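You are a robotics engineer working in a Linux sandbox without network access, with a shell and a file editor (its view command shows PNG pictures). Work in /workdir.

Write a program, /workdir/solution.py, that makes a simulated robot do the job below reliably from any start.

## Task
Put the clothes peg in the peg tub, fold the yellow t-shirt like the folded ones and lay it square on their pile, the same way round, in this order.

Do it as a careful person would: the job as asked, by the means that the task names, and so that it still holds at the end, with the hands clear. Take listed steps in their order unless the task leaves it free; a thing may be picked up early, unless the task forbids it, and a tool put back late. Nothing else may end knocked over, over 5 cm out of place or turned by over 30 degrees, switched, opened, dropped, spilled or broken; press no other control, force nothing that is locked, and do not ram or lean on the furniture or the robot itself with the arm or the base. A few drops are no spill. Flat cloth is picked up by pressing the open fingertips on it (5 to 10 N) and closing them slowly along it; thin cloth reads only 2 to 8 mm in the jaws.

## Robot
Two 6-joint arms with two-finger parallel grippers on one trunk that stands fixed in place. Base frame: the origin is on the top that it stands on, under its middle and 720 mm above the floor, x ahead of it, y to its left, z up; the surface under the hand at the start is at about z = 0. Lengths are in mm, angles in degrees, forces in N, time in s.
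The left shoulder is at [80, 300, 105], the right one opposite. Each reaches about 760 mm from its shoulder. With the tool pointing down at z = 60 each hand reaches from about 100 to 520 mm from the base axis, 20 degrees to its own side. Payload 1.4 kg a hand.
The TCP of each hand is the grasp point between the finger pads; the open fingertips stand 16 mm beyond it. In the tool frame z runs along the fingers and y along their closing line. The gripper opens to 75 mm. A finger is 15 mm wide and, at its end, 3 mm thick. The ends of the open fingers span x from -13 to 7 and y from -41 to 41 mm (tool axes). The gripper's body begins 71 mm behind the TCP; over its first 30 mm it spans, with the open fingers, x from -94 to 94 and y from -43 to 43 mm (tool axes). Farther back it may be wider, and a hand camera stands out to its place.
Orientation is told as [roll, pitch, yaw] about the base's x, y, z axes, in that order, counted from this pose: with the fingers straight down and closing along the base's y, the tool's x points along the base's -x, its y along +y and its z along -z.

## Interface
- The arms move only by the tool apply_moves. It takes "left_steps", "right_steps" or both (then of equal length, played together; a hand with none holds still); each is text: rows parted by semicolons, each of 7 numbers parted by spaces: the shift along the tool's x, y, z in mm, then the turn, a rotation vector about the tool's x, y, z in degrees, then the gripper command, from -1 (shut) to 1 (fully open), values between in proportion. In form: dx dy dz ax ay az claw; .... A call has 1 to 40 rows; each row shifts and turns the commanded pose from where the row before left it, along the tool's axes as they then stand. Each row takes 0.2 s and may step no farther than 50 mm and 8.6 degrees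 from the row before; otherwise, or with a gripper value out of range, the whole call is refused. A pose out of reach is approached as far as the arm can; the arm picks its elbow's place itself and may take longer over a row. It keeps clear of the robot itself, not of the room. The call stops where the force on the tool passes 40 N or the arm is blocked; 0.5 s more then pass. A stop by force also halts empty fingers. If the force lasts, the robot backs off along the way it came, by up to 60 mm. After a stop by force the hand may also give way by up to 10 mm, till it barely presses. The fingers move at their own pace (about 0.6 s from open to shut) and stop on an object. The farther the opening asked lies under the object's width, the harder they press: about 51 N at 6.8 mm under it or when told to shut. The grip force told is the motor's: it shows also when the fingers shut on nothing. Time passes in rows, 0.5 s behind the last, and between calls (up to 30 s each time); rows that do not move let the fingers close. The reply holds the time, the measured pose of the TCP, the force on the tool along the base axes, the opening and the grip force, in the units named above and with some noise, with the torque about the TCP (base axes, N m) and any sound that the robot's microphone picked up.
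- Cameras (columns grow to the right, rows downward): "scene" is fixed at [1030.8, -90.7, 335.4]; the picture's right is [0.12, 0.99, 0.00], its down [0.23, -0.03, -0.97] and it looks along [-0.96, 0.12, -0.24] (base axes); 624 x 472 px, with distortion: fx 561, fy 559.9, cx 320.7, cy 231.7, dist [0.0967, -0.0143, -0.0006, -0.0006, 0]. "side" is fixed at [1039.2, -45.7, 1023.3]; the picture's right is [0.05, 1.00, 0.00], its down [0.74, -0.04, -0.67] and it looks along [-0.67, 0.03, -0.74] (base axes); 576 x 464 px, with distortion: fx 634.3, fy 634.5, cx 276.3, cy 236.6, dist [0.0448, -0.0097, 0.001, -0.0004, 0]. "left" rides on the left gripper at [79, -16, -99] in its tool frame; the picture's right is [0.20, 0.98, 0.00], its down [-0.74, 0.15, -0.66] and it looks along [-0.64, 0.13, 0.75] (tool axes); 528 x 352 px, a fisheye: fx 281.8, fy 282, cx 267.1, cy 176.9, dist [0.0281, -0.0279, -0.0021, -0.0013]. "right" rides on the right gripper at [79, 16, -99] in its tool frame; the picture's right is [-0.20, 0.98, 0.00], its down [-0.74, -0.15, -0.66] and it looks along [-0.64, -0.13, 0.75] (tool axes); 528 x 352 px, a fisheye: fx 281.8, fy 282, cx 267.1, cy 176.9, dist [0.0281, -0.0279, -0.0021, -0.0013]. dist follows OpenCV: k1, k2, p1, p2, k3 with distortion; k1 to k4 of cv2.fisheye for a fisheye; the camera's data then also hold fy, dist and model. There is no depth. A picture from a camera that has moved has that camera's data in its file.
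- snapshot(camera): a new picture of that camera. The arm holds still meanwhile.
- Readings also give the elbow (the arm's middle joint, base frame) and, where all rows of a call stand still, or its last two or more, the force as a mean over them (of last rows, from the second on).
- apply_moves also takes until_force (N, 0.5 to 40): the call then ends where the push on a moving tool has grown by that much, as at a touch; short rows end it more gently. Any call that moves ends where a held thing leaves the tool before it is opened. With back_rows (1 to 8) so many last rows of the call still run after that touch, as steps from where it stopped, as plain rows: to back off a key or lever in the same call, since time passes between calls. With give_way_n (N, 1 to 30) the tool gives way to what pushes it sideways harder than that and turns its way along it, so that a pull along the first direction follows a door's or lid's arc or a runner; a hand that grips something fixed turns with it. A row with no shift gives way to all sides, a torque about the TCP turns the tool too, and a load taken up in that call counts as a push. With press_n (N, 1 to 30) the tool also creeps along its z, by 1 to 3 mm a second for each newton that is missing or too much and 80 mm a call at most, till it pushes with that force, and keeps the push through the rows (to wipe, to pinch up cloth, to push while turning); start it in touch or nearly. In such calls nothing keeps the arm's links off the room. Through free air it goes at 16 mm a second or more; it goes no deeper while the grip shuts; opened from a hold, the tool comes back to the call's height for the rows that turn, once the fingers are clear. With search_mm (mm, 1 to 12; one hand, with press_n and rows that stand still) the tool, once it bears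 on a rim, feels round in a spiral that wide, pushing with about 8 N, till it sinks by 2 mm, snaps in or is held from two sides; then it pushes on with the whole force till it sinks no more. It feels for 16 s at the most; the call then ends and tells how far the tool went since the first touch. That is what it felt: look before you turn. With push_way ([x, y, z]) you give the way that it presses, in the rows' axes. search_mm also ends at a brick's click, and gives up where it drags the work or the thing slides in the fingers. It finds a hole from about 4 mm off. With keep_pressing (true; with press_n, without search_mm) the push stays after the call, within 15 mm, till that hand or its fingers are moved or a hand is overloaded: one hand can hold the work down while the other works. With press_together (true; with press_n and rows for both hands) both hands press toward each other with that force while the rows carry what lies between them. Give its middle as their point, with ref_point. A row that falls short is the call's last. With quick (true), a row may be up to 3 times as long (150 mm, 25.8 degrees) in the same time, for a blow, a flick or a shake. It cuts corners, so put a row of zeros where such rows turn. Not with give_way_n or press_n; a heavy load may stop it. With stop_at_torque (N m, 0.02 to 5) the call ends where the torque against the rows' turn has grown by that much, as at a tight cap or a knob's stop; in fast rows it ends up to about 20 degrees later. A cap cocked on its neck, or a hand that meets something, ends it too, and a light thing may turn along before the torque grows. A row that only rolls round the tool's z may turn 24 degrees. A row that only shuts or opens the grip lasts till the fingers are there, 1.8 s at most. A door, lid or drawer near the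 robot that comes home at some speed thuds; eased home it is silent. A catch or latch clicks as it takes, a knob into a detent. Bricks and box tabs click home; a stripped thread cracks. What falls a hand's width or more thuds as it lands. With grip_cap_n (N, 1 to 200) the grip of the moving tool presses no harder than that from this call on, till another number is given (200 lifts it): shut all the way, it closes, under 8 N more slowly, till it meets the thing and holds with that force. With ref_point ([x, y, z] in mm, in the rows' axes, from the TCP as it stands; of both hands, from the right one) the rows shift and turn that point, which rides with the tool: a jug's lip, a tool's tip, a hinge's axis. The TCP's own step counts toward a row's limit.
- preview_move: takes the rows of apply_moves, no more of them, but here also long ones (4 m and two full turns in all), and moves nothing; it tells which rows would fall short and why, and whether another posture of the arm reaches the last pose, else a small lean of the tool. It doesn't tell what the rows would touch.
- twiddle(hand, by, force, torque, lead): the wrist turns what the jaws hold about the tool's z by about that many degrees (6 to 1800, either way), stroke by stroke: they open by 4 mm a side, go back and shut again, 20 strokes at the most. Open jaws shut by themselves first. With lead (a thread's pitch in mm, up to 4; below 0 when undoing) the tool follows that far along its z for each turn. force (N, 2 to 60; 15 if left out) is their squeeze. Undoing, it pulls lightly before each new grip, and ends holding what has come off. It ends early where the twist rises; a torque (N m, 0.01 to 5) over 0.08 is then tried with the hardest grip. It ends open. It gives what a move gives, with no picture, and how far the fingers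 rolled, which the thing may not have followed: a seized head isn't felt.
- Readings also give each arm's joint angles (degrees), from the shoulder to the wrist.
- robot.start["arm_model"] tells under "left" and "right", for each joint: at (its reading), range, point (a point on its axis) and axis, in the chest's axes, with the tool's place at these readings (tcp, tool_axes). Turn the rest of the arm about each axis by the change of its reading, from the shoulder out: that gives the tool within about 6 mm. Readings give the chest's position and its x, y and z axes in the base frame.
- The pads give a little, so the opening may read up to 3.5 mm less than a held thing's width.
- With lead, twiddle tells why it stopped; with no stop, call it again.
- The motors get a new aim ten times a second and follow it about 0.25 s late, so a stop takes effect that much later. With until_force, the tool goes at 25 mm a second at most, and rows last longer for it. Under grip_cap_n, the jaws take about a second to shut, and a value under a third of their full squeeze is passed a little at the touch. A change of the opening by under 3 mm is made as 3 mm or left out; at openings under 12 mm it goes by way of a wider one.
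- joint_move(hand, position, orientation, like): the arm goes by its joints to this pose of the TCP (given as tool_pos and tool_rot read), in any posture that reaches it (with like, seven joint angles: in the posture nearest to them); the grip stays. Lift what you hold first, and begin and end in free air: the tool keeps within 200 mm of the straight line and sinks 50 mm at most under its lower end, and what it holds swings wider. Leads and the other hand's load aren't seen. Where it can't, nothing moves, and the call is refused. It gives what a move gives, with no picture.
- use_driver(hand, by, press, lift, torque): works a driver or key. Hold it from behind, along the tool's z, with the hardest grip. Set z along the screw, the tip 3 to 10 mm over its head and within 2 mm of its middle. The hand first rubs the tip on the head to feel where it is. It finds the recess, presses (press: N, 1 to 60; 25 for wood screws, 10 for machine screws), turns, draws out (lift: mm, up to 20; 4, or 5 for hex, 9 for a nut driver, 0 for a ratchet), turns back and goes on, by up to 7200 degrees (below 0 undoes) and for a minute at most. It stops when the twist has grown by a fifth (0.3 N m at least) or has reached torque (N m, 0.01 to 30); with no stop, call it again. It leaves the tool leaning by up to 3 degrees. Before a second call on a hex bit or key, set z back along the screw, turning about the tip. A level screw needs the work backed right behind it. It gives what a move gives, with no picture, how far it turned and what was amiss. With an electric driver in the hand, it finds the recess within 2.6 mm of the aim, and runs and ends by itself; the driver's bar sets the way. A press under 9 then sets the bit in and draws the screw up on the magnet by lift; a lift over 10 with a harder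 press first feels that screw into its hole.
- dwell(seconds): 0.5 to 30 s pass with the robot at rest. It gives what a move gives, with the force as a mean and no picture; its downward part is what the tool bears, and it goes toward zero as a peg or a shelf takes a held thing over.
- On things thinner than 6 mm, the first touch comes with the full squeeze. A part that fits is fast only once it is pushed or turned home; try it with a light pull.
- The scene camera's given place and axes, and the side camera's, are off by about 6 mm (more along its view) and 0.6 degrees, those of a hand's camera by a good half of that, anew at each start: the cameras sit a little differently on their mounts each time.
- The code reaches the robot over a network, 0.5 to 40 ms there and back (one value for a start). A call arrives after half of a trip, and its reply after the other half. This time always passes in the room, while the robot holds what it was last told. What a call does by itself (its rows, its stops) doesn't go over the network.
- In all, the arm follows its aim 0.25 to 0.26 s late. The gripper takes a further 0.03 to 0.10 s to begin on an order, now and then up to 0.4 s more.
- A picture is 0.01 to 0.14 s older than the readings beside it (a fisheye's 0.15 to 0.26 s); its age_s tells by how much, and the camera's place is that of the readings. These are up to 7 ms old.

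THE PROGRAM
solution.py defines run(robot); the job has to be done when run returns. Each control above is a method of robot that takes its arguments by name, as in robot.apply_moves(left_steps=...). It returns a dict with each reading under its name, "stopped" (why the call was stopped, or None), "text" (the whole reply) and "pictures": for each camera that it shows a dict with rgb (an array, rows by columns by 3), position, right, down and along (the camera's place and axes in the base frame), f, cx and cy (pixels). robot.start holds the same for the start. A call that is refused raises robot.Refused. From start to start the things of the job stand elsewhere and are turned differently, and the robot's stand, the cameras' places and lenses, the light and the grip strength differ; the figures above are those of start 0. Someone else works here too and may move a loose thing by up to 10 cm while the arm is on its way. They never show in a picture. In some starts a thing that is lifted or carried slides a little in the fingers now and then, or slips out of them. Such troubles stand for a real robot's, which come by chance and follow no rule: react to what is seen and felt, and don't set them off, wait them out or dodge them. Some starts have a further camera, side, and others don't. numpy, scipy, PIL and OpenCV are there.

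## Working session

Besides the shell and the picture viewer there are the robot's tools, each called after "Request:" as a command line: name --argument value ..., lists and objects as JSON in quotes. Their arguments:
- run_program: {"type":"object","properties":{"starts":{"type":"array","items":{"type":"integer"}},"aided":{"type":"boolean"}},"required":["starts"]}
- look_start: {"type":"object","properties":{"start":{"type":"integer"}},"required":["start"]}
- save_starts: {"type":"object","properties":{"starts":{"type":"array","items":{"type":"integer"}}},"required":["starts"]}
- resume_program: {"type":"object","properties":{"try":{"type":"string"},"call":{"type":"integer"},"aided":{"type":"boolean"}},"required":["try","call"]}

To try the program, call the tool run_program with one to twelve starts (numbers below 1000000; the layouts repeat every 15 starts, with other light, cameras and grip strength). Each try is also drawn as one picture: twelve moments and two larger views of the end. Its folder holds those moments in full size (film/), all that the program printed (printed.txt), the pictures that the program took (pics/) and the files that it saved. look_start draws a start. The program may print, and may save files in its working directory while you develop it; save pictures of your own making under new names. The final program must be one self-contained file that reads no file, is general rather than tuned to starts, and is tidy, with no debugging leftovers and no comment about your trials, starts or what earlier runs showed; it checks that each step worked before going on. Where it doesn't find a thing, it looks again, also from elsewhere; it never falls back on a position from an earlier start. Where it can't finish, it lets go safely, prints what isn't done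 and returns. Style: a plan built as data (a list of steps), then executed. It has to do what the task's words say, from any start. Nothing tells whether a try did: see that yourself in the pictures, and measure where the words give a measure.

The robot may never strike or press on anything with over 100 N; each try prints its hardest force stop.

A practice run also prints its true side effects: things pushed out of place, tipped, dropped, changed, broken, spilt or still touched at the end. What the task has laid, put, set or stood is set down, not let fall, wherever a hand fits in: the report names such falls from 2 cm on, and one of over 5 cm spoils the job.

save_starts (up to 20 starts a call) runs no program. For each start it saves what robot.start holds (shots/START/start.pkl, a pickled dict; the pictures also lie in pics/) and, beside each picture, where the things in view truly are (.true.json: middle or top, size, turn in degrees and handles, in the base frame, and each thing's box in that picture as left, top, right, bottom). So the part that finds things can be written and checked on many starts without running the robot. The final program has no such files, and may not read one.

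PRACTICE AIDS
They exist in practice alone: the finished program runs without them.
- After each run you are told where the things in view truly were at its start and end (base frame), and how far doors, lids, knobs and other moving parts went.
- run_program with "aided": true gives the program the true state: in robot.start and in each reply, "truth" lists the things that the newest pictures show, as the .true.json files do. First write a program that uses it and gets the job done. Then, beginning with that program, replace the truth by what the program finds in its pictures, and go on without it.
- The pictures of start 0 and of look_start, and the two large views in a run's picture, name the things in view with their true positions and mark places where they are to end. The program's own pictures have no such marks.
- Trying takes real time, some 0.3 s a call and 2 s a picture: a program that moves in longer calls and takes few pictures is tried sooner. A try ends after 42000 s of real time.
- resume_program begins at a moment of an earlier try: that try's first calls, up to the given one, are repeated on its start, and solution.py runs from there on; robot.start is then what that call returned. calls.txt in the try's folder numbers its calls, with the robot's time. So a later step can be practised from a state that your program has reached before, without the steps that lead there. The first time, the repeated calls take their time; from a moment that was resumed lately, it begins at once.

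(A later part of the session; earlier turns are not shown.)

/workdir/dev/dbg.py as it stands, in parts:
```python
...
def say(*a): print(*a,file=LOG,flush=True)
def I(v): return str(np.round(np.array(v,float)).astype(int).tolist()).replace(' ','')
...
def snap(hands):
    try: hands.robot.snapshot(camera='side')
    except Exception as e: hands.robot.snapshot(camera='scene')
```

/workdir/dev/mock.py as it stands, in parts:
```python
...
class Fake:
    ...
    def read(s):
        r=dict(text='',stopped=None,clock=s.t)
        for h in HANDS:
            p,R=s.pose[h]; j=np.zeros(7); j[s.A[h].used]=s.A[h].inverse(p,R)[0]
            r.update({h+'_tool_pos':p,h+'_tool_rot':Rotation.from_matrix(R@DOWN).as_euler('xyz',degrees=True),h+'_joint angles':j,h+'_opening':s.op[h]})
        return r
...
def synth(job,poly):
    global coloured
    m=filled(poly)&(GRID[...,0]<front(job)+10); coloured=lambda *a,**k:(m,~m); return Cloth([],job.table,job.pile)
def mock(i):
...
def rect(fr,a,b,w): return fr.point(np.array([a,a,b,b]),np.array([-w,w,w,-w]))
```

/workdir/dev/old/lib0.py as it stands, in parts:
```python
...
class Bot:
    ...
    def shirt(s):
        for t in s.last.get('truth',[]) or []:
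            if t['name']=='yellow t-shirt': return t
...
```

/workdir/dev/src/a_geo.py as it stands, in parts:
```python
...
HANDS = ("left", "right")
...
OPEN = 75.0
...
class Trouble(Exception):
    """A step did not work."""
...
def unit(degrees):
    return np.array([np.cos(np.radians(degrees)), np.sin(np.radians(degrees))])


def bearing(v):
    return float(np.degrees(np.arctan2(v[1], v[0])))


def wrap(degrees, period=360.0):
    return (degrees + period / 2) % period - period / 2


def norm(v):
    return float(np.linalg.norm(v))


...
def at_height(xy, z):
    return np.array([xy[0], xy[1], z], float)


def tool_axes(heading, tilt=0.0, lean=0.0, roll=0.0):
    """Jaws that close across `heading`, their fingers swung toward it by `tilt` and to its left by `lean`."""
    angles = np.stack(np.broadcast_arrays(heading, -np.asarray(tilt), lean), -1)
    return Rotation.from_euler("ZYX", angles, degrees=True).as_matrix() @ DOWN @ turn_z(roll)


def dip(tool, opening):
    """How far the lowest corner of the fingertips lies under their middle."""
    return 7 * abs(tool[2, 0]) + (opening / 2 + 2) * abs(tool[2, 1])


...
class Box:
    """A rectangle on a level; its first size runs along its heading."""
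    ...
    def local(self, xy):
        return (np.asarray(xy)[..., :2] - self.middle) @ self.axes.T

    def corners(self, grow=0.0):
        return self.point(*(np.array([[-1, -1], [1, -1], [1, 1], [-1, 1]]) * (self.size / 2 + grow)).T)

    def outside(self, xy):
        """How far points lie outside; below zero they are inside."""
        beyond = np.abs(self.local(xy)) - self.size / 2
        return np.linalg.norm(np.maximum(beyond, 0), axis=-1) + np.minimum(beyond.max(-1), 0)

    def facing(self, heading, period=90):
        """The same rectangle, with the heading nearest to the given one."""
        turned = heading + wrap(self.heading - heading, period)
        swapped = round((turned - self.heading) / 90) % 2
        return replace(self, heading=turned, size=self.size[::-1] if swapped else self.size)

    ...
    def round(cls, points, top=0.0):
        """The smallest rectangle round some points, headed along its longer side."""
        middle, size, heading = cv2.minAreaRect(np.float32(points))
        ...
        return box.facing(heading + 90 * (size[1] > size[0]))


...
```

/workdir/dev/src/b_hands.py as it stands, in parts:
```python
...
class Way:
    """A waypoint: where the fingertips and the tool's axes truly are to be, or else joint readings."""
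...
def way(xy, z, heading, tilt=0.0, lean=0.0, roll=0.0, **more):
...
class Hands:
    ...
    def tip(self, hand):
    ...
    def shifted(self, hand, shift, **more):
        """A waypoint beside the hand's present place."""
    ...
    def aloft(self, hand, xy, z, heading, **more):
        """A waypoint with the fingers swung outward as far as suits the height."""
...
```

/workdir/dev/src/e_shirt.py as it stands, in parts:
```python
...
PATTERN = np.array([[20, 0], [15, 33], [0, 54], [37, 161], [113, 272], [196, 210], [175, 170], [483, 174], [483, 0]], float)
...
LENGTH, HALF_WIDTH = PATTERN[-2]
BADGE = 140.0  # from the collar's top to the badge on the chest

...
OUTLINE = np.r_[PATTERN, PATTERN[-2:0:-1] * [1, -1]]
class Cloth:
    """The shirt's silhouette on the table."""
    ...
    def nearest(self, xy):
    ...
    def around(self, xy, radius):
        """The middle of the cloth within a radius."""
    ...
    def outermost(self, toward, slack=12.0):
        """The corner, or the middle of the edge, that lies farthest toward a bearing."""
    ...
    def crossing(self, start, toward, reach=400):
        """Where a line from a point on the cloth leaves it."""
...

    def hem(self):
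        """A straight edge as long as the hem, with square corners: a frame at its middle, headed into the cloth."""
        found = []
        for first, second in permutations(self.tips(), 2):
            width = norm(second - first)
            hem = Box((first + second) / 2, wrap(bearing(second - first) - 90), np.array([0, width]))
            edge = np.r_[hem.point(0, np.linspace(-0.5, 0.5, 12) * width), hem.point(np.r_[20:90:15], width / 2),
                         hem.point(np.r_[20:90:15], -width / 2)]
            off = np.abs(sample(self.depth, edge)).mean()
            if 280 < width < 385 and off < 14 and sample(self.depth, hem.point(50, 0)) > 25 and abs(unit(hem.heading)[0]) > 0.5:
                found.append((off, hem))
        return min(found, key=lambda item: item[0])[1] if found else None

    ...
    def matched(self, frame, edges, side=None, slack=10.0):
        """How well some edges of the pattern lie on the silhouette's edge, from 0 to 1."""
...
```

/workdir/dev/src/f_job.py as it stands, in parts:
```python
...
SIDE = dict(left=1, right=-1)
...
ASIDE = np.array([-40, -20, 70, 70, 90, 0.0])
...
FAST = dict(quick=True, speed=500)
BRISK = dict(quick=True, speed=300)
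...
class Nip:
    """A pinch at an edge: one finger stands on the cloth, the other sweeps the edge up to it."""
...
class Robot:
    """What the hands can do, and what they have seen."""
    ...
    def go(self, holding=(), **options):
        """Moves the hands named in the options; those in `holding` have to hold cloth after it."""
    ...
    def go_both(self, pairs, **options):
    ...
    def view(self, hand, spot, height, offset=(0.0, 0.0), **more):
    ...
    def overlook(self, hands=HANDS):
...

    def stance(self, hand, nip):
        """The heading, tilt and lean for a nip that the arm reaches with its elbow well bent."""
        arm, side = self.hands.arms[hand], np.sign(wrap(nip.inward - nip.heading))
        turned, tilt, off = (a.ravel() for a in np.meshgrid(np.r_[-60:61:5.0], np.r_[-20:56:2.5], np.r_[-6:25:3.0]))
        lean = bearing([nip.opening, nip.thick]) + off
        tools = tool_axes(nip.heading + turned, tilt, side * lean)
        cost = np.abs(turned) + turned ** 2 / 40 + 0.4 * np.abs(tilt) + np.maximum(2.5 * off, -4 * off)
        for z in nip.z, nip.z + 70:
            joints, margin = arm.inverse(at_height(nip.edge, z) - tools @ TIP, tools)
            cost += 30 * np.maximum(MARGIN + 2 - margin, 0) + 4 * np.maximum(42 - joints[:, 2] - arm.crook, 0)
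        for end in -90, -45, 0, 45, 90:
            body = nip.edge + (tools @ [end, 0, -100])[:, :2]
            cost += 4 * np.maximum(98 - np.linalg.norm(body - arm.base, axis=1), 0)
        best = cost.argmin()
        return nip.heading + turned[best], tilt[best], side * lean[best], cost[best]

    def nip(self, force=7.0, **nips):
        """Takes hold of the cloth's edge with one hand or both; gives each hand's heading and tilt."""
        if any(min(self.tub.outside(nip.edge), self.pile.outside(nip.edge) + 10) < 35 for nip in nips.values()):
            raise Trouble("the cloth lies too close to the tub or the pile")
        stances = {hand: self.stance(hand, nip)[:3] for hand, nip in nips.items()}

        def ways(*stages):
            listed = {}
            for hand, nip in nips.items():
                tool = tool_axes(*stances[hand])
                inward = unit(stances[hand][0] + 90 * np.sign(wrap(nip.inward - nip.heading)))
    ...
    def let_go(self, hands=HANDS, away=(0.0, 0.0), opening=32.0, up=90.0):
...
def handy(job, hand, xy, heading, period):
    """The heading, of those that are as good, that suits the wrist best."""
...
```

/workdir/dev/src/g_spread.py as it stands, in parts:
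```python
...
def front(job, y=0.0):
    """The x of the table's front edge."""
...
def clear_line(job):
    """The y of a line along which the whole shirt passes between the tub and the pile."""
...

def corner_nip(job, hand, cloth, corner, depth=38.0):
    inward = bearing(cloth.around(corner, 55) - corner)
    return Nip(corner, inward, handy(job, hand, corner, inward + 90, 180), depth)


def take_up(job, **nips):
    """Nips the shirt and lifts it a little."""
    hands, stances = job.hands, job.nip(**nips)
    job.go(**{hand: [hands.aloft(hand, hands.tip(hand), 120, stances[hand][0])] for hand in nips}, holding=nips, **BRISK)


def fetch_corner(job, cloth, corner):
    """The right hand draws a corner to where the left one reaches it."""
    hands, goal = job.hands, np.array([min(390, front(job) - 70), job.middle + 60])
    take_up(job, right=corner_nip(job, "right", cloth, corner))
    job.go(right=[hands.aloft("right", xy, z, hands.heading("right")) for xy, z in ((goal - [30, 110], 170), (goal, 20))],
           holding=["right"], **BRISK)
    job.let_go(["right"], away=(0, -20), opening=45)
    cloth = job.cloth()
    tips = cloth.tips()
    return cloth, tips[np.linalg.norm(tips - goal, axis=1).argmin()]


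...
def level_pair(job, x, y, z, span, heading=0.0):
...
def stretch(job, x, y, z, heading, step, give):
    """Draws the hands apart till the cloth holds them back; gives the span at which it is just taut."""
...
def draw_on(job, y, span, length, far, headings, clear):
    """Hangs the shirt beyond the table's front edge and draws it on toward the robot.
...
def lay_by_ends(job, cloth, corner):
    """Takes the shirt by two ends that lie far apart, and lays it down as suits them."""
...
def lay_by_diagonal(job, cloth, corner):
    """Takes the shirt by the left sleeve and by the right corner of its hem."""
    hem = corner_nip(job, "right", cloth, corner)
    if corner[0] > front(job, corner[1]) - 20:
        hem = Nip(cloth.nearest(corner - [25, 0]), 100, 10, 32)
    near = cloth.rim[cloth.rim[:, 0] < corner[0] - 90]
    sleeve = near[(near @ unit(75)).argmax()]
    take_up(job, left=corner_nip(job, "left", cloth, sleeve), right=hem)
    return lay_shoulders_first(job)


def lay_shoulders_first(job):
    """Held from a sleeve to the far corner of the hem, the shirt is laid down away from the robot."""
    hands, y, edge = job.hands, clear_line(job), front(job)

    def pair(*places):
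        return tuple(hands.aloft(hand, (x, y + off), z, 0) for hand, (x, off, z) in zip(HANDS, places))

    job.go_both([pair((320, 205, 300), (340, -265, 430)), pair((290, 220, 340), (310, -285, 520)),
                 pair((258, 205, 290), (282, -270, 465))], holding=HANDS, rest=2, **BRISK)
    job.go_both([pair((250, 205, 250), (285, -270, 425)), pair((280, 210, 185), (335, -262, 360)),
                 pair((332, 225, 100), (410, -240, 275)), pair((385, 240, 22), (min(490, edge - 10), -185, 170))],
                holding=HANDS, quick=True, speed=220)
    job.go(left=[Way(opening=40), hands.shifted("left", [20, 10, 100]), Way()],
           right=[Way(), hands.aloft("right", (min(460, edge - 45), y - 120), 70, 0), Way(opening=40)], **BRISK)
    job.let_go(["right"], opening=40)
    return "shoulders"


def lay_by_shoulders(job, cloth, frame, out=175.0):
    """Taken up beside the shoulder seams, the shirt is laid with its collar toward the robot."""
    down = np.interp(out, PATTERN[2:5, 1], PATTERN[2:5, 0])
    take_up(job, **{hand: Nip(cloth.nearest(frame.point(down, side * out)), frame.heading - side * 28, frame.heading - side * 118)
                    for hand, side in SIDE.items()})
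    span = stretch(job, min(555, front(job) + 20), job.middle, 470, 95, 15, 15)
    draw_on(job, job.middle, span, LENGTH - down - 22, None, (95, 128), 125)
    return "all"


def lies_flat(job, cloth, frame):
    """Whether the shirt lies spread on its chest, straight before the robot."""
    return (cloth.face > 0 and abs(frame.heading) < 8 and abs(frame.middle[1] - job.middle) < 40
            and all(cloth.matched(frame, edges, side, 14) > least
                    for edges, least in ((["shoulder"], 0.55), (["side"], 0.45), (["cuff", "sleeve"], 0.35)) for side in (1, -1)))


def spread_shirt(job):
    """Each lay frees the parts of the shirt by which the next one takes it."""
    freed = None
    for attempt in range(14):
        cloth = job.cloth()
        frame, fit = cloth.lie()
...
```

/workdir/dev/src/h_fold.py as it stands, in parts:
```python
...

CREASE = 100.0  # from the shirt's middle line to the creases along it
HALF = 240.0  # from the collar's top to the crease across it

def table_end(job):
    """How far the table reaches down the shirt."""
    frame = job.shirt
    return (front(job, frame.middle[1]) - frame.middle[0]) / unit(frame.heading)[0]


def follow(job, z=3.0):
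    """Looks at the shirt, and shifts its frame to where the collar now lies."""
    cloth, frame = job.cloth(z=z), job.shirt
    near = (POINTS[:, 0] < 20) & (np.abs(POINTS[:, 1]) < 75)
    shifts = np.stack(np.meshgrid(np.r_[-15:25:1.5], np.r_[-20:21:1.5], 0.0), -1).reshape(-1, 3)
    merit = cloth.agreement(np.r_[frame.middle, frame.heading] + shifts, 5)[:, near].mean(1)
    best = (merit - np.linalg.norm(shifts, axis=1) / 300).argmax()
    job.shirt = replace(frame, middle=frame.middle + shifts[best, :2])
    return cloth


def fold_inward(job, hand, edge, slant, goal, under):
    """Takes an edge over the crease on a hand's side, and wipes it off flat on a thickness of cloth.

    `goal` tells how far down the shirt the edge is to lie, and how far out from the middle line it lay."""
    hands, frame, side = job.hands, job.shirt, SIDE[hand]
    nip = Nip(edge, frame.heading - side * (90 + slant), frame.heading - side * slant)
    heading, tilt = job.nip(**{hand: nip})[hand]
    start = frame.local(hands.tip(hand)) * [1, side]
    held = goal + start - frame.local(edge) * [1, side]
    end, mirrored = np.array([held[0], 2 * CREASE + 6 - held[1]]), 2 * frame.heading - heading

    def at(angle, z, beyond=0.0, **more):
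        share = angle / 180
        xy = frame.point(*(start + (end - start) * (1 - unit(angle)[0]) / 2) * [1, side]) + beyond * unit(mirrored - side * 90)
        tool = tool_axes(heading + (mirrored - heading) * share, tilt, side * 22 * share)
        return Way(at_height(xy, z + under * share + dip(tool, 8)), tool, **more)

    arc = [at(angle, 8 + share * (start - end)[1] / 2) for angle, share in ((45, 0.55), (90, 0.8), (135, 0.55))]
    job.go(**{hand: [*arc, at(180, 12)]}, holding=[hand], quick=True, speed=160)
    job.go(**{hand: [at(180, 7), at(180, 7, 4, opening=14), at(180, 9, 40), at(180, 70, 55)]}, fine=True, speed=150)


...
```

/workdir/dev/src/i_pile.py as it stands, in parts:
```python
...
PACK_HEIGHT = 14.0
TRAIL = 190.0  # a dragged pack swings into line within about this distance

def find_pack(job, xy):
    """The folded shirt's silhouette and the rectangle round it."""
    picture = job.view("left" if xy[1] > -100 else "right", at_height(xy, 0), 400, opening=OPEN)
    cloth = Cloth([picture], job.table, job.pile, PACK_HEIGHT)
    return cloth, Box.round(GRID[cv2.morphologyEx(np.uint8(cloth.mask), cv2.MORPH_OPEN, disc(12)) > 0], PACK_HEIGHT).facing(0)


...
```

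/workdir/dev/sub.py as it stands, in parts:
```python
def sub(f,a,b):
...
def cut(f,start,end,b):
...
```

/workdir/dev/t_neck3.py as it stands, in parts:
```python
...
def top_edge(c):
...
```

```bash
cd /workdir; cat > /tmp/ed.py <<'E'
exec(open('/workdir/dev/sub.py').read())
sub('e_shirt.py','''    def hem(self):
''','''    def top_edge(self):
        """The rim on the robot's side, from its right end to its left end, in steps of a millimetre."""
        ring = ndimage.gaussian_filter1d(self.rim, 2, axis=0, mode="wrap")
        ring = np.roll(ring, -(ring @ unit(-112)).argmax(), 0)
        last = max((ring @ unit(100)).argmax(), 1)
        edge = min(ring[:last + 1], np.r_[ring[:1], ring[:last - 1:-1]], key=lambda part: part[:, 0].mean())
        along = np.r_[0, np.cumsum(np.linalg.norm(np.diff(edge, axis=0), axis=1))]
        return np.stack([np.interp(np.r_[0:along[-1]], along, column) for column in edge.T], -1)

    def rectangle(self, heading):
        """The rectangle that most of the rim follows."""
        rough = Box.round(self.rim).facing(heading)
        fit = optimize.least_squares(lambda p: Box(p[:2], p[2], p[3:]).outside(self.rim),
                                     np.r_[rough.middle, rough.heading, rough.size], loss="soft_l1", f_scale=4).x
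        return Box(fit[:2], fit[2], fit[3:])

    def hem(self):
''')
sub('e_shirt.py','''BADGE = 140.0''','''TOP_EDGE = 296.0  # along the shoulder, from the collar's middle to a sleeve's tip
BADGE = 140.0''')
sub('f_job.py','''    def stance(self, hand, nip):''','''    def clearance(self, xy):
        """How much room the tub and the pile leave to the fingers."""
        return np.minimum(self.tub.outside(xy), self.pile.outside(xy) + 10)

    def stance(self, hand, nip):''')
sub('f_job.py','''any(min(self.tub.outside(nip.edge), self.pile.outside(nip.edge) + 10) < 35 for''','''any(self.clearance(nip.edge) < 35 for''')
cut('g_spread.py','def corner_nip','def take_up','''def corner_nip(job, hand, cloth, corner, depth=38.0):
    """A nip as near to a corner as the tub, the pile and the table's edge allow."""
    cramped = np.maximum(45 - job.clearance(cloth.rim), 0) + np.maximum(cloth.rim[:, 0] + 25 - front(job, corner[1]), 0)
    corner = cloth.rim[(np.linalg.norm(cloth.rim - corner, axis=1) + 10 * cramped).argmin()]
    inward = bearing(cloth.around(corner, 55) - corner)
    return Nip(corner, inward, handy(job, hand, corner, inward + 90, 180), depth)


''')
cut('g_spread.py','    hem = corner_nip(job, "right"','    near = cloth.rim','')
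sub('g_spread.py','right=hem)','right=corner_nip(job, "right", cloth, corner))')
cut('g_spread.py','def lay_shoulders_first',None,'''def lay_shoulders_first(job):
    """Held from a sleeve to the far corner of the hem, the shirt is laid down away from the robot."""
    hands, y, room = job.hands, clear_line(job), min(front(job) - 340, 205)

    def pair(*places):
        return tuple(hands.aloft(hand, (x, y + off), z, 0) for hand, (x, off, z) in zip(HANDS, places))

    job.go_both([pair((320, 205, 300), (340, -265, 430)), pair((290, 220, 340), (310, -285, 520)),
                 pair((258, 205, 290), (282, -270, 465))], holding=HANDS, rest=2, **BRISK)
    job.go_both([pair((250, 205, 250), (285, -270, 425)), pair((275, 210, 185), (285 + 0.25 * room, -262, 360)),
                 pair((280 + 0.25 * room, 225, 100), (285 + 0.6 * room, -240, 275)),
                 pair((325 + 0.3 * room, 240, 22), (285 + room, -185, 170))], holding=HANDS, quick=True, speed=220)
    job.go(left=[Way(opening=40), hands.shifted("left", [20, 10, 100]), Way()],
           right=[Way(), hands.aloft("right", (285 + 0.8 * room, y - 120), 70, 0), Way(opening=40)], **BRISK)
    job.let_go(["right"], opening=40)
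    return "shoulders"


def lay_by_shoulders(job, cloth, frame, reach=187):
    """Taken up beside the shoulder seams, the shirt is laid with its collar toward the robot."""
    edge, nips = cloth.top_edge(), {}
    fitted = np.linalg.norm(edge - frame.point(*PATTERN[0]), axis=1).argmin()
    collar = int(np.median([fitted, len(edge) / 2 + 8, TOP_EDGE]))
    collar = fitted if abs(fitted - collar) < 30 else collar
    for hand, side in SIDE.items():
        before, point, after = edge[np.clip(collar + side * reach + np.array([-30, 0, 30]), 0, len(edge) - 1)]
        inward = wrap(bearing(after - before) - 90)
        nips[hand] = Nip(point, inward, inward - side * 90)
    take_up(job, **nips)
    span = stretch(job, min(555, front(job) + 20), job.middle, 470, 95, 15, 15)
    draw_on(job, job.middle, span, LENGTH - 69, None, (95, 128), 125)
    return "all"


def table_end(job, frame):
    """How far the table reaches down the shirt."""
    return (front(job, frame.middle[1]) - frame.middle[0]) / unit(frame.heading)[0]


def flat_frame(job, cloth, frame):
    """The shirt's frame, if it lies spread on its chest, straight before the robot."""
    if cloth.face < 0 or abs(frame.heading) > 15 or min(cloth.matched(frame, ["shoulder"], side, 16) for side in (1, -1)) < 0.4:
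        return None
    downs = np.linspace(235, min(LENGTH - 45, table_end(job, frame) - 25), 6)
    sides = np.array([[cloth.crossing(frame.point(down, 0), frame.heading + turned) for down in downs] for turned in (90, -90)])
    frame = replace(frame, heading=bearing(sides.mean((0, 1)) - frame.middle))
    down, out = frame.local(cloth.rim).T
    sleeves = min((side * out[down < 230]).max() for side in (1, -1))
    if (np.abs(np.abs(frame.local(sides)[..., 1]) - HALF_WIDTH + 4).max() < 18 and sleeves > 205
            and abs(frame.heading) < 8 and abs(frame.middle[1] - job.middle) < 40):
        return frame
    return None


def spread_shirt(job):
    """Each lay frees the parts of the shirt by which the next one takes it."""
    freed = [None]
    for attempt in range(14):
        cloth = job.cloth()
        frame, fit = cloth.lie()
        job.shirt = flat_frame(job, cloth, frame) if freed[-1] == "all" else None
        if job.shirt:
            return
        hem = cloth.hem()
        worse = min(cloth.matched(frame, ["shoulder"], side, 14) for side in (1, -1))
        shoulders = fit > 0.33 and abs(frame.heading) < 50 and (freed[-1] == "shoulders" or worse > 0.5)
        chest_up = fit > 0.33 and cloth.face < 0 and freed[-1] != "body"
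        try:
            if chest_up:
                freed.append(lay_by_ends(job, cloth, cloth.outermost(-90, 1)))
            elif shoulders and freed[-2:] != ["all", "all"]:
                freed.append(lay_by_shoulders(job, cloth, frame))
            elif freed[-1] != "shoulders" and hem and abs(hem.heading) > 120:
                freed.append(lay_by_diagonal(job, cloth, hem.point(0, hem.size[1] / 2)))
            elif freed[-1] == "all":
                freed.append(lay_by_diagonal(job, cloth, cloth.outermost(-35, 1)))
            else:
                freed.append(lay_by_ends(job, cloth, cloth.outermost(-90 if attempt % 3 == 0 else 60, 1)))
        except Trouble as trouble:
            freed.append(None)
            job.recover(trouble)
    raise Trouble("the t-shirt couldn't be spread out")
''')
cut('h_fold.py','def table_end','def follow','')
cut('h_fold.py','def fold_inward',None,'''def hem_end(job, cloth):
    """How far down the shirt's frame the hem lies, on the table or just over its edge."""
    frame, end = job.shirt, table_end(job, job.shirt)
    last = min(frame.local(cloth.crossing(frame.point(HALF, out), frame.heading))[0] for out in (-60, 60))
    return last if last < end - 8 else max(last, min(LENGTH, end + 28))


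def side_nips(job, cloth, down, *sizes):
    """Nips at both sides of the shirt, so far down it, or else as far as the table reaches."""
    frame = job.shirt
    middle = frame.point(min(down, table_end(job, frame) - 20), 0)
    return {hand: Nip(cloth.crossing(middle, frame.heading + side * 90), frame.heading - side * 90, frame.heading, *sizes)
            for hand, side in SIDE.items()}


def fetch_hem(job):
    """Draws a hem that hangs over the table's edge up on to it; the slack lies in a pleat."""
    frame = job.shirt
    back = LENGTH - table_end(job, frame) + 20
    if back < 48:
        return
    job.nip(**side_nips(job, job.cloth(), LENGTH))
    tips = [frame.local(job.hands.tip(hand)) for hand in HANDS]
    job.go_both([tuple(way(frame.point(down - share * back, out + side * 7), z, frame.heading, 10, -side * 15)
                       for (down, out), side in zip(tips, (1, -1)))
                 for share, z in ((0.1, 28), (0.5, 20 + 0.35 * back), (0.9, 32), (1, 18))], holding=HANDS, speed=150)
    job.go_both([(Way(opening=16),) * 2, *(tuple(job.hands.shifted(hand, [0, side * out, up]) for hand, side in SIDE.items())
                                           for out, up in ((30, -4), (45, 80)))], speed=200)


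def fold_inward(job, nips, shift, under, wipe):
    """Takes edges over the creases and a little way down the shirt, and wipes them off on a thickness of cloth."""
    hands, frame = job.hands, job.shirt
    stances = job.nip(**nips)
    starts = {hand: frame.local(hands.tip(hand)) for hand in nips}

    def at(hand, angle, z, arch=0.0, beyond=0.0, **more):
        (heading, tilt), (down, out), side = stances[hand], starts[hand], SIDE[hand]
        radius, share, mirrored = side * out - CREASE, angle / 180, 2 * frame.heading - heading
        xy = frame.point(down + shift * (1 - unit(angle)[0]) / 2, side * (CREASE + radius * unit(angle)[0]))
        tool = tool_axes(heading + (mirrored - heading) * share, tilt, side * 22 * share * (wipe > 0))
        z += arch * radius + under * share + dip(tool, 8)
        return Way(at_height(xy + beyond * unit(mirrored - side * 90), z), tool, **more)

    job.go(**{hand: [at(hand, 45, 8, 0.55), at(hand, 90, 8, 0.8), at(hand, 135, 8, 0.55), at(hand, 180, 12)] for hand in nips},
           holding=nips, quick=True, speed=160)
    job.go(**{hand: [at(hand, 180, 7), at(hand, 180, 7, 0, wipe / 10, opening=14 if wipe else 24), at(hand, 180, 9, 0, wipe),
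                     at(hand, 180, 70, 0, 1.4 * wipe)] for hand in nips}, fine=True, speed=150)


def fold_corners(job):
    """Folds both corners of the hem in, slantwise, so as not to pull at the sleeves."""
    cloth = follow(job)
    fold_inward(job, side_nips(job, cloth, hem_end(job, cloth) - 35), -30, 5, 0)


def fold_sleeves(job):
    for hand, side in SIDE.items():
        cloth, frame = follow(job), job.shirt
        edge = cloth.nearest(frame.point(*np.average(PATTERN[4:6], 0, (0.4, 0.6)) * [1, side]))
        fold_inward(job, {hand: Nip(edge, frame.heading - side * 115, frame.heading - side * 25)}, -8, 9, 40)


def fold_in_half(job):
    """Both hands draw the shirt out by its hem, and take that over to the collar."""
    cloth, frame = follow(job, 8), job.shirt
    crease = HALF + np.clip(min(275, front(job) - 150) - frame.point(HALF / 2, 0)[0], 45, 100)
    last = hem_end(job, cloth)
    job.nip(**side_nips(job, cloth, last - 28, 33, 9))
    tips = np.array([frame.local(job.hands.tip(hand)) for hand in HANDS])
    down = tips[:, 0].mean()
    radius, half = LENGTH - HALF - (last - down), max(np.ptp(tips[:, 1]) / 2 + 6, 72)

    def pair(angle, z, lean, roll, tilt=0.0, wider=0.0, beyond=0.0):
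        along = crease + radius * unit(angle)[0] + 12 * angle / 180 - beyond
        middle = tips[:, 1].mean() * (1 - angle / 180)
        return tuple(way(frame.point(along, middle + side * (half + wider)), z, frame.heading, tilt, -side * lean, side * roll)
                     for side in (1, -1))

    arc = [pair(angle, 18 + share * radius, *turned) for angle, share, *turned in (
        (8, 0.1, 22, 8, 35), (50, 0.62, 42, 50, 25), (95, 0.85, 42, 95, 15), (130, 0.62, 40, 122, 5), (160, 0.26, 38, 143))]
    job.go_both([pair(8, 30, 15, 4, 22, beyond=crease + radius - down - 15), arc[0]], holding=HANDS, speed=150)
    job.go_both([*arc[1:], pair(180, 24, 36, 152)], holding=HANDS, quick=True, speed=170)
    job.go_both([(Way(opening=22),) * 2, pair(180, 32, 34, 150, 0, 22), pair(180, 75, 30, 140, 0, 40),
                 pair(180, 150, 15, 110, 10, 60, -40)], quick=True, speed=200)
''')
sub('h_fold.py','CREASE = 100.0','CREASE = 103.0')
cut('i_pile.py','def find_pack',None,'''def find_pack(job):
    """The folded shirt's silhouette and its rectangle."""
    cloth = job.cloth(z=PACK_HEIGHT)
    return cloth, cloth.rectangle(0)


def turn_over(job, hand="right", apex=170):
    """Turns the folded shirt over like a page, so that it lies chest up beside the pile."""
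    cloth, pack = find_pack(job)
    job.go(**{other: [Way(joints=ASIDE)] for other in HANDS if other != hand}, **FAST)
    job.nip(8.0, **{hand: Nip(cloth.crossing(pack.middle, pack.heading - 90), pack.heading + 90, pack.heading, 42, PACK_HEIGHT)})
    along, first = pack.local(job.hands.tip(hand))
    last = next(across for across in np.r_[200:0:-5] if job.pile.outside(pack.point(along, across + 40)) > 25)

    def at(across, z, lean, **more):
        xy = pack.point(along, across)
        return way(xy, z, pack.heading, np.interp(job.hands.arms[hand].radius(xy), [400, 600], [0, 25]), lean, **more)

    back = min(first, last - 280)
    path = (first, 45, 20), (back, 0.7 * apex, 20), (back + 60, apex, 15), (last - 110, 0.92 * apex, 5), (last - 45, 85, -5), (last, 30, -15)
    job.go(**{hand: [at(*step) for step in path]}, holding=[hand], quick=True, speed=170)
    job.go(**{hand: [at(last, 18, -15), at(last + 5, 18, -15, opening=20), at(last + 40, 16, -15), at(last + 45, 100, 0)]},
           fine=True, speed=150)


def course(job, pack, along, bend):
    """The way of the hand that draws the pack by a point of its left edge, and the pack's places as it trails."""
    grip, share = np.array([along, pack.size[1] / 2 - 25]), np.linspace(0, 1, 25)[:, None]
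    start, end = pack.point(*grip), job.pile.point(*grip)
    path, places = start + (end - start) * share + 4 * share * (1 - share) * [bend, 0], [pack]
    for step, point in zip(np.diff(path, axis=0), path[1:]):
        swing = unit(bearing(step) - places[-1].heading - bearing(grip))[1] * norm(step) / TRAIL
        place = replace(pack, heading=places[-1].heading + np.degrees(swing))
        places.append(replace(place, middle=point - grip @ place.axes))
    return path, places


def lay_on_pile(job):
    """The left hand draws the folded shirt up on to the pile, in the way that makes it arrive square."""
    hands, pile, hand = job.hands, job.pile, "left"
    cloth, pack = find_pack(job)

    def cost(along, bend):
        places = course(job, pack, along, bend)[1]
        gap = min(place.outside(hands.arms[hand].base) for place in places)
        return abs(places[-1].heading - pile.heading) + max(55 - gap, 0) / 2 + (along / 25) ** 2 + (bend / 50) ** 2

    along, bend = min(((along, bend) for along in np.r_[-60:61:4.0] for bend in np.r_[-60:101:10.0]), key=lambda pair: cost(*pair))
    job.nip(8.0, **{hand: Nip(cloth.crossing(pack.point(along, 0), pack.heading + 90), pack.heading - 90, pack.heading, 42, PACK_HEIGHT)})
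    path, places = course(job, pack, along, bend)
    off = pack.local(hands.tip(hand)) - pack.local(path[0])
    top, wipe = pile.top + 7, np.clip(-job.table.outside(path[-1]) - 35, 10, 45)

    def at(index, z, beyond=0.0, **more):
        place = places[index] if index + 1 < len(path) else pile
        return way(path[index] + (off + [0, beyond]) @ place.axes, z, place.heading, 0, -20, **more)

    def height(index):
        return np.interp(norm(path[-1] - path[index]), [0, 110, 190, 270, 400], [top + 24, top + 40, top + 55, top + 45, 45])

    job.go(**{hand: [at(index, height(index)) for index in range(3, 25, 3)]}, holding=[hand], speed=130)
    job.go(**{hand: [at(24, top + 18), at(24, top + 18, 5, opening=20), at(24, top + 19, wipe), at(24, top + 90, wipe)]}, fine=True, speed=150)
''')
E
python3 /tmp/ed.py
cat > dev/x1.py <<'E'

SNAP=('fold_in_half','fetch_hem','turn_over','lay_on_pile')
LAY=np.array([(222,584),(256,515),(237,533),(198,532),(244,624),(213,570),(315,529),(285,341),(264,559),(301,643),(177,630),(290,500),(208,552),(345,590),(323,239)])
def layout(): return int(np.linalg.norm(LAY-np.array(next(t for n,t in THINGS.items() if n.startswith('folded'))['centre'][:2]),axis=1).argmin())
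_lie=Cloth.lie; NL=[0]; MAXL=7
def lie(c):
    f,sc=_lie(c); NL[0]+=1; h=c.hem()
    m=[c.matched(f,e,sd,14) for e in (('shoulder',),('side',),('cuff','sleeve')) for sd in (1,-1)]
    say('fit',I(f.middle),round(f.heading),round(sc,2),'face',c.face,np.round(m,1),'hem',h and (I(h.middle),round(h.heading),round(h.size[1])))
    if NL[0]>MAXL and min(m)<0.35: raise SystemError('enough')
    return f,sc
Cloth.lie=lie
_rec=Robot.recover
def recover(job,t): say('RECOVER',t); _rec(job,t)
Robot.recover=recover
_fp=find_pack
def find_pack(job):
    c,p=_fp(job); o=p.outside(c.rim); say('pack',I(p.middle),round(p.heading),I(p.size),'out',I([o.min(),o.max()]),'badge',c.badge is not None and I(p.local(c.badge))); return c,p
def look(job):
    spot=at_height(job.pile.middle,job.pile.top)
    for off in ((0,0),(90,-150)): job.view('left',spot,330,off,opening=OPEN)
    job.overlook(); snap(job.hands)
    t=THINGS['yellow t-shirt']; say('end',{k:v for k,v in t.items() if k not in('box','name')})
_to=turn_over
def turn_over(job):
    L=layout(); v=('right',125) if L in(2,5,8) else ('left',170) if L in(4,6,13) else ('right',170); say('variant',v); _to(job,*v)
E
cat > dev/t_mock.py <<'E'
exec(open('/workdir/dev/mock.py').read())
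for i in map(int,sys.argv[1:]):
    job=mock(i); print('layout',i)
    y=clear_line(job); job.go_both([level_pair(job,350,y,420,560)],**FAST); lay_shoulders_first(job); job.overlook()
    fr=Box(np.array([230,y+20.]),-8,np.zeros(2)); lay_by_shoulders(job,synth(job,fr.point(*OUTLINE.T)),fr)
    job.go_both([level_pair(job,400,job.middle,300,376,95)],**FAST); draw_on(job,job.middle,376,LENGTH-69,None,(95,128),125); x=job.hands.tip('left')[0]-55
    fr=Box(np.array([x,job.middle]),0,np.zeros(2)); print(' collar',round(x))
    job.cloth=lambda *a,**k:(job.overlook(),synth(job,poly))[1]
    poly=fr.point(*OUTLINE.T); job.shirt=flat_frame(job,job.cloth(),fr); fetch_hem(job); end=min(LENGTH,table_end(job,fr)-20 if LENGTH-table_end(job,fr)>28 else 999)
    poly=fr.point(*np.minimum(OUTLINE,[end,999]).T); fold_corners(job); fold_sleeves(job)
    poly=rect(fr,0,end,100); fold_in_half(job)
    p=Box(np.array([x+120+np.clip(min(275,front(job)-150)-x-120,45,100),job.middle]),0,np.array([240,210.])); poly=p.corners(); turn_over(job,'left' if i in (4,6,13) else 'right'); e=job.hands.tip('left' if i in (4,6,13) else 'right')
    p.middle=e[:2]-[0,125]; print(' pack',I(p.middle)); poly=p.corners(); _c=course; L=[]
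    def course(*a): r=_c(*a); L.append((a[2:],r)); return r
    lay_on_pile(job); course=_c; print(' along,bend',L[-1][0],'err',round(L[-1][1][1][-1].heading-job.pile.heading),'gap',round(min(q.outside([60,300]) for q in L[-1][1][1])),' t',round(job.hands.robot.t))
E
ANG=22 python3 dev/t_mock.py 0 1 3 4 5 7 9 10 13 14 2>&1 | grep -v "stretch\|draw_on" | cut -c1-150
```

```text
layout 0
   let_go left way1 [145, 314, 104] shift 55 turn 13
   let_go right way1 [145, -313, 104] shift 55 turn 12
 collar 59
   nip margin 8 jump 32
   turn_over right way2 [275, 241, 16] shift 0 turn 30
 pack [275, 121]
   lay_on_pile left way3 [195, 701, 159] shift 0 turn 30
 along,bend (np.float64(0.0), np.float64(20.0)) err 0 gap 86  t 122
layout 1
   let_go left way1 [145, 314, 104] shift 55 turn 13
   let_go right way1 [145, -313, 104] shift 55 turn 12
 collar 59
   turn_over right way2 [275, 241, 16] shift 0 turn 30
 pack [275, 121]
 along,bend (np.float64(24.0), np.float64(20.0)) err 0 gap 94  t 131
layout 3
   let_go left way1 [145, 314, 104] shift 55 turn 13
   let_go right way1 [145, -313, 104] shift 55 turn 12
 collar 59
   nip margin 8 jump 32
   turn_over right way2 [275, 241, 16] shift 0 turn 30
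 pack [275, 121]
   lay_on_pile left way3 [173, 655, 159] shift 0 turn 26
 along,bend (np.float64(-32.0), np.float64(50.0)) err 2 gap 55  t 122
layout 4
   let_go left way1 [145, 314, 104] shift 55 turn 13
   let_go right way1 [145, -313, 104] shift 55 turn 12
 collar 59
   nip margin 8 jump 32
   turn_over left way1 [270, -79, 119] shift 0 turn 24
   turn_over left way2 [270, -19, 170] shift 0 turn 24
 pack [270, 121]
   lay_on_pile left way2 [259, 754, 88] shift 0 turn 28
   lay_on_pile left way3 [259, 754, 159] shift 0 turn 38
 along,bend (np.float64(-52.0), np.float64(40.0)) err 4 gap 54  t 122
layout 5
   let_go left way1 [145, 314, 104] shift 55 turn 13
   let_go right way1 [145, -313, 104] shift 55 turn 12
 collar 59
   nip margin 8 jump 32
   turn_over right way2 [275, 241, 16] shift 0 turn 30
 pack [275, 121]
   lay_on_pile left way3 [167, 682, 159] shift 0 turn 26
 along,bend (np.float64(20.0), np.float64(30.0)) err 0 gap 90  t 122
layout 7
   let_go left way1 [177, 278, 104] shift 15 turn 0
   let_go right way1 [177, -358, 104] shift 20 turn 2
 collar 102
   fold_inward left way3 [268, -103, 81] shift 0 turn 24
 pack [275, 77]
 along,bend (np.float64(-24.0), np.float64(-30.0)) err 0 gap 71  t 131
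layout 9
   let_go left way1 [145, 314, 104] shift 55 turn 13
   let_go right way1 [145, -313, 104] shift 55 turn 12
 collar 59
   nip margin 8 jump 32
   turn_over right way2 [275, 241, 16] shift 0 turn 30
 pack [275, 121]
   lay_on_pile left way7 [308, 720, 93] shift 0 turn 30
   lay_on_pile left way0 [308, 720, 87] shift 0 turn 28
   lay_on_pile left way1 [309, 725, 87] shift 0 turn 30
   lay_on_pile left way2 [320, 760, 88] shift 0 turn 36
   lay_on_pile left way3 [320, 760, 159] shift 0 turn 46
 along,bend (np.float64(-12.0), np.float64(-20.0)) err 0 gap 74  t 122
layout 10
   let_go left way1 [145, 314, 104] shift 55 turn 13
   let_go right way1 [145, -313, 104] shift 55 turn 12
 collar 59
   turn_over right way2 [275, 241, 16] shift 0 turn 30
 pack [275, 121]
   lay_on_pile left way2 [144, 753, 88] shift 0 turn 24
   lay_on_pile left way3 [144, 753, 159] shift 0 turn 34
 along,bend (np.float64(-36.0), np.float64(60.0)) err 0 gap 54  t 131
layout 13
   let_go left way1 [145, 314, 104] shift 55 turn 13
   let_go right way1 [145, -313, 104] shift 55 turn 12
 collar 59
   nip margin 8 jump 32
   turn_over left way1 [270, -79, 119] shift 0 turn 24
   turn_over left way2 [270, -19, 170] shift 0 turn 24
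 pack [270, 121]
   lay_on_pile left way2 [325, 710, 88] shift 0 turn 26
   lay_on_pile left way3 [325, 710, 159] shift 0 turn 36
 along,bend (np.float64(24.0), np.float64(50.0)) err 0 gap 113  t 122
layout 14
   let_go right way1 [166, -363, 104] shift 25 turn 4
 collar 111
   nip margin 3 jump 30
   fold_inward left way2 [255, -150, 81] shift 0 turn 24
   fold_inward left way3 [253, -184, 23] shift 0 turn 28
   fold_inward left way0 [253, -184, 18] shift 0 turn 28
   fold_inward left way1 [255, -188, 18] shift 0 turn 30
   fold_inward left way2 [270, -221, 20] shift 0 turn 38
   fold_inward left way3 [277, -235, 81] shift 0 turn 46
   fold_in_half right way2 [269, -255, 148] shift 0 turn 24
   fold_in_half right way3 [209, -256, 72] shift 0 turn 57
   fold_in_half right way4 [198, -256, 24] shift 0 turn 64
   fold_in_half right way1 [198, -278, 32] shift 0 turn 59
   fold_in_half right way2 [198, -296, 75] shift 0 turn 61
 pack [275, -48]
 along,bend (np.float64(16.0), np.float64(10.0)) err 0 gap 135  t 140
```

```bash
cd /workdir && ls dev dev/src && wc -l dev/src/*.py && cat dev/x1.py && cat dev/mk.py
```

```text
dev:
cal.pkl
cam.py
chk1.py
dbg.py
harness.py
kin.py
looks.py
mk.py
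mock.py
mont.py
off.py
old
pick.py
pv.py
rows.py
show.py
src
sub.py
sum.sh
t1.py
t_appr.py
t_cal.py
t_cal2.py
t_cal3.py
t_find.py
t_fit.py
t_hem.py
t_ik.py
t_lie.py
t_mock.py
t_neck.py
t_neck2.py
t_neck3.py
t_path.py
t_pile.py
t_pose.py
t_star.py
x1.py

dev/src:
a_geo.py
b_hands.py
c_calib.py
d_vision.py
e_shirt.py
f_job.py
g_spread.py
h_fold.py
i_pile.py
  299 dev/src/a_geo.py
  210 dev/src/b_hands.py
  124 dev/src/c_calib.py
  176 dev/src/d_vision.py
  144 dev/src/e_shirt.py
  289 dev/src/f_job.py
  205 dev/src/g_spread.py
  104 dev/src/h_fold.py
   70 dev/src/i_pile.py
 1621 total

SNAP=('fold_in_half','fetch_hem','turn_over','lay_on_pile')
LAY=np.array([(222,584),(256,515),(237,533),(198,532),(244,624),(213,570),(315,529),(285,341),(264,559),(301,643),(177,630),(290,500),(208,552),(345,590),(323,239)])
def layout(): return int(np.linalg.norm(LAY-np.array(next(t for n,t in THINGS.items() if n.startswith('folded'))['centre'][:2]),axis=1).argmin())
_lie=Cloth.lie; NL=[0]; MAXL=7
def lie(c):
    f,sc=_lie(c); NL[0]+=1; h=c.hem()
    m=[c.matched(f,e,sd,14) for e in (('shoulder',),('side',),('cuff','sleeve')) for sd in (1,-1)]
    say('fit',I(f.middle),round(f.heading),round(sc,2),'face',c.face,np.round(m,1),'hem',h and (I(h.middle),round(h.heading),round(h.size[1])))
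    if NL[0]>MAXL and min(m)<0.35: raise SystemError('enough')
    return f,sc
Cloth.lie=lie
_rec=Robot.recover
def recover(job,t): say('RECOVER',t); _rec(job,t)
Robot.recover=recover
_fp=find_pack
def find_pack(job):
    c,p=_fp(job); o=p.outside(c.rim); say('pack',I(p.middle),round(p.heading),I(p.size),'out',I([o.min(),o.max()]),'badge',c.badge is not None and I(p.local(c.badge))); return c,p
def look(job):
    spot=at_height(job.pile.middle,job.pile.top)
    for off in ((0,0),(90,-150)): job.view('left',spot,330,off,opening=OPEN)
    job.overlook(); snap(job.hands)
    t=THINGS['yellow t-shirt']; say('end',{k:v for k,v in t.items() if k not in('box','name')})
_to=turn_over
def turn_over(job):
    L=layout(); v=('right',125) if L in(2,5,8) else ('left',170) if L in(4,6,13) else ('right',170); say('variant',v); _to(job,*v)
# usage: mk.py exp.py[,more.py] "step1 step2 ..." [run_dir_name step_name]
import sys,glob,base64,zlib
src=''.join(open(f).read() for f in sorted(glob.glob('/workdir/dev/src/*.py')))
src+=open('/workdir/dev/dbg.py').read()+open('/workdir/dev/harness.py').read()
for f in sys.argv[1].split(','): src+=open('/workdir/dev/'+f).read()
if len(sys.argv)>3:
    f=sorted(glob.glob(f'/workdir/runs/{sys.argv[3]}/state_*_{sys.argv[4]}.pkl'))[-1]
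    src+=f"\nRESUME={base64.b64encode(zlib.compress(open(f,'rb').read())).decode()!r}\n"
    print('resume',sys.argv[3],'call',int(f.split('state_')[1].split('_')[0]))
src+=f"\ndef run(robot): play(robot,[{','.join(sys.argv[2].split())}])\n"
open('/workdir/solution.py','w').write(src)
compile(src,'s','exec')
```

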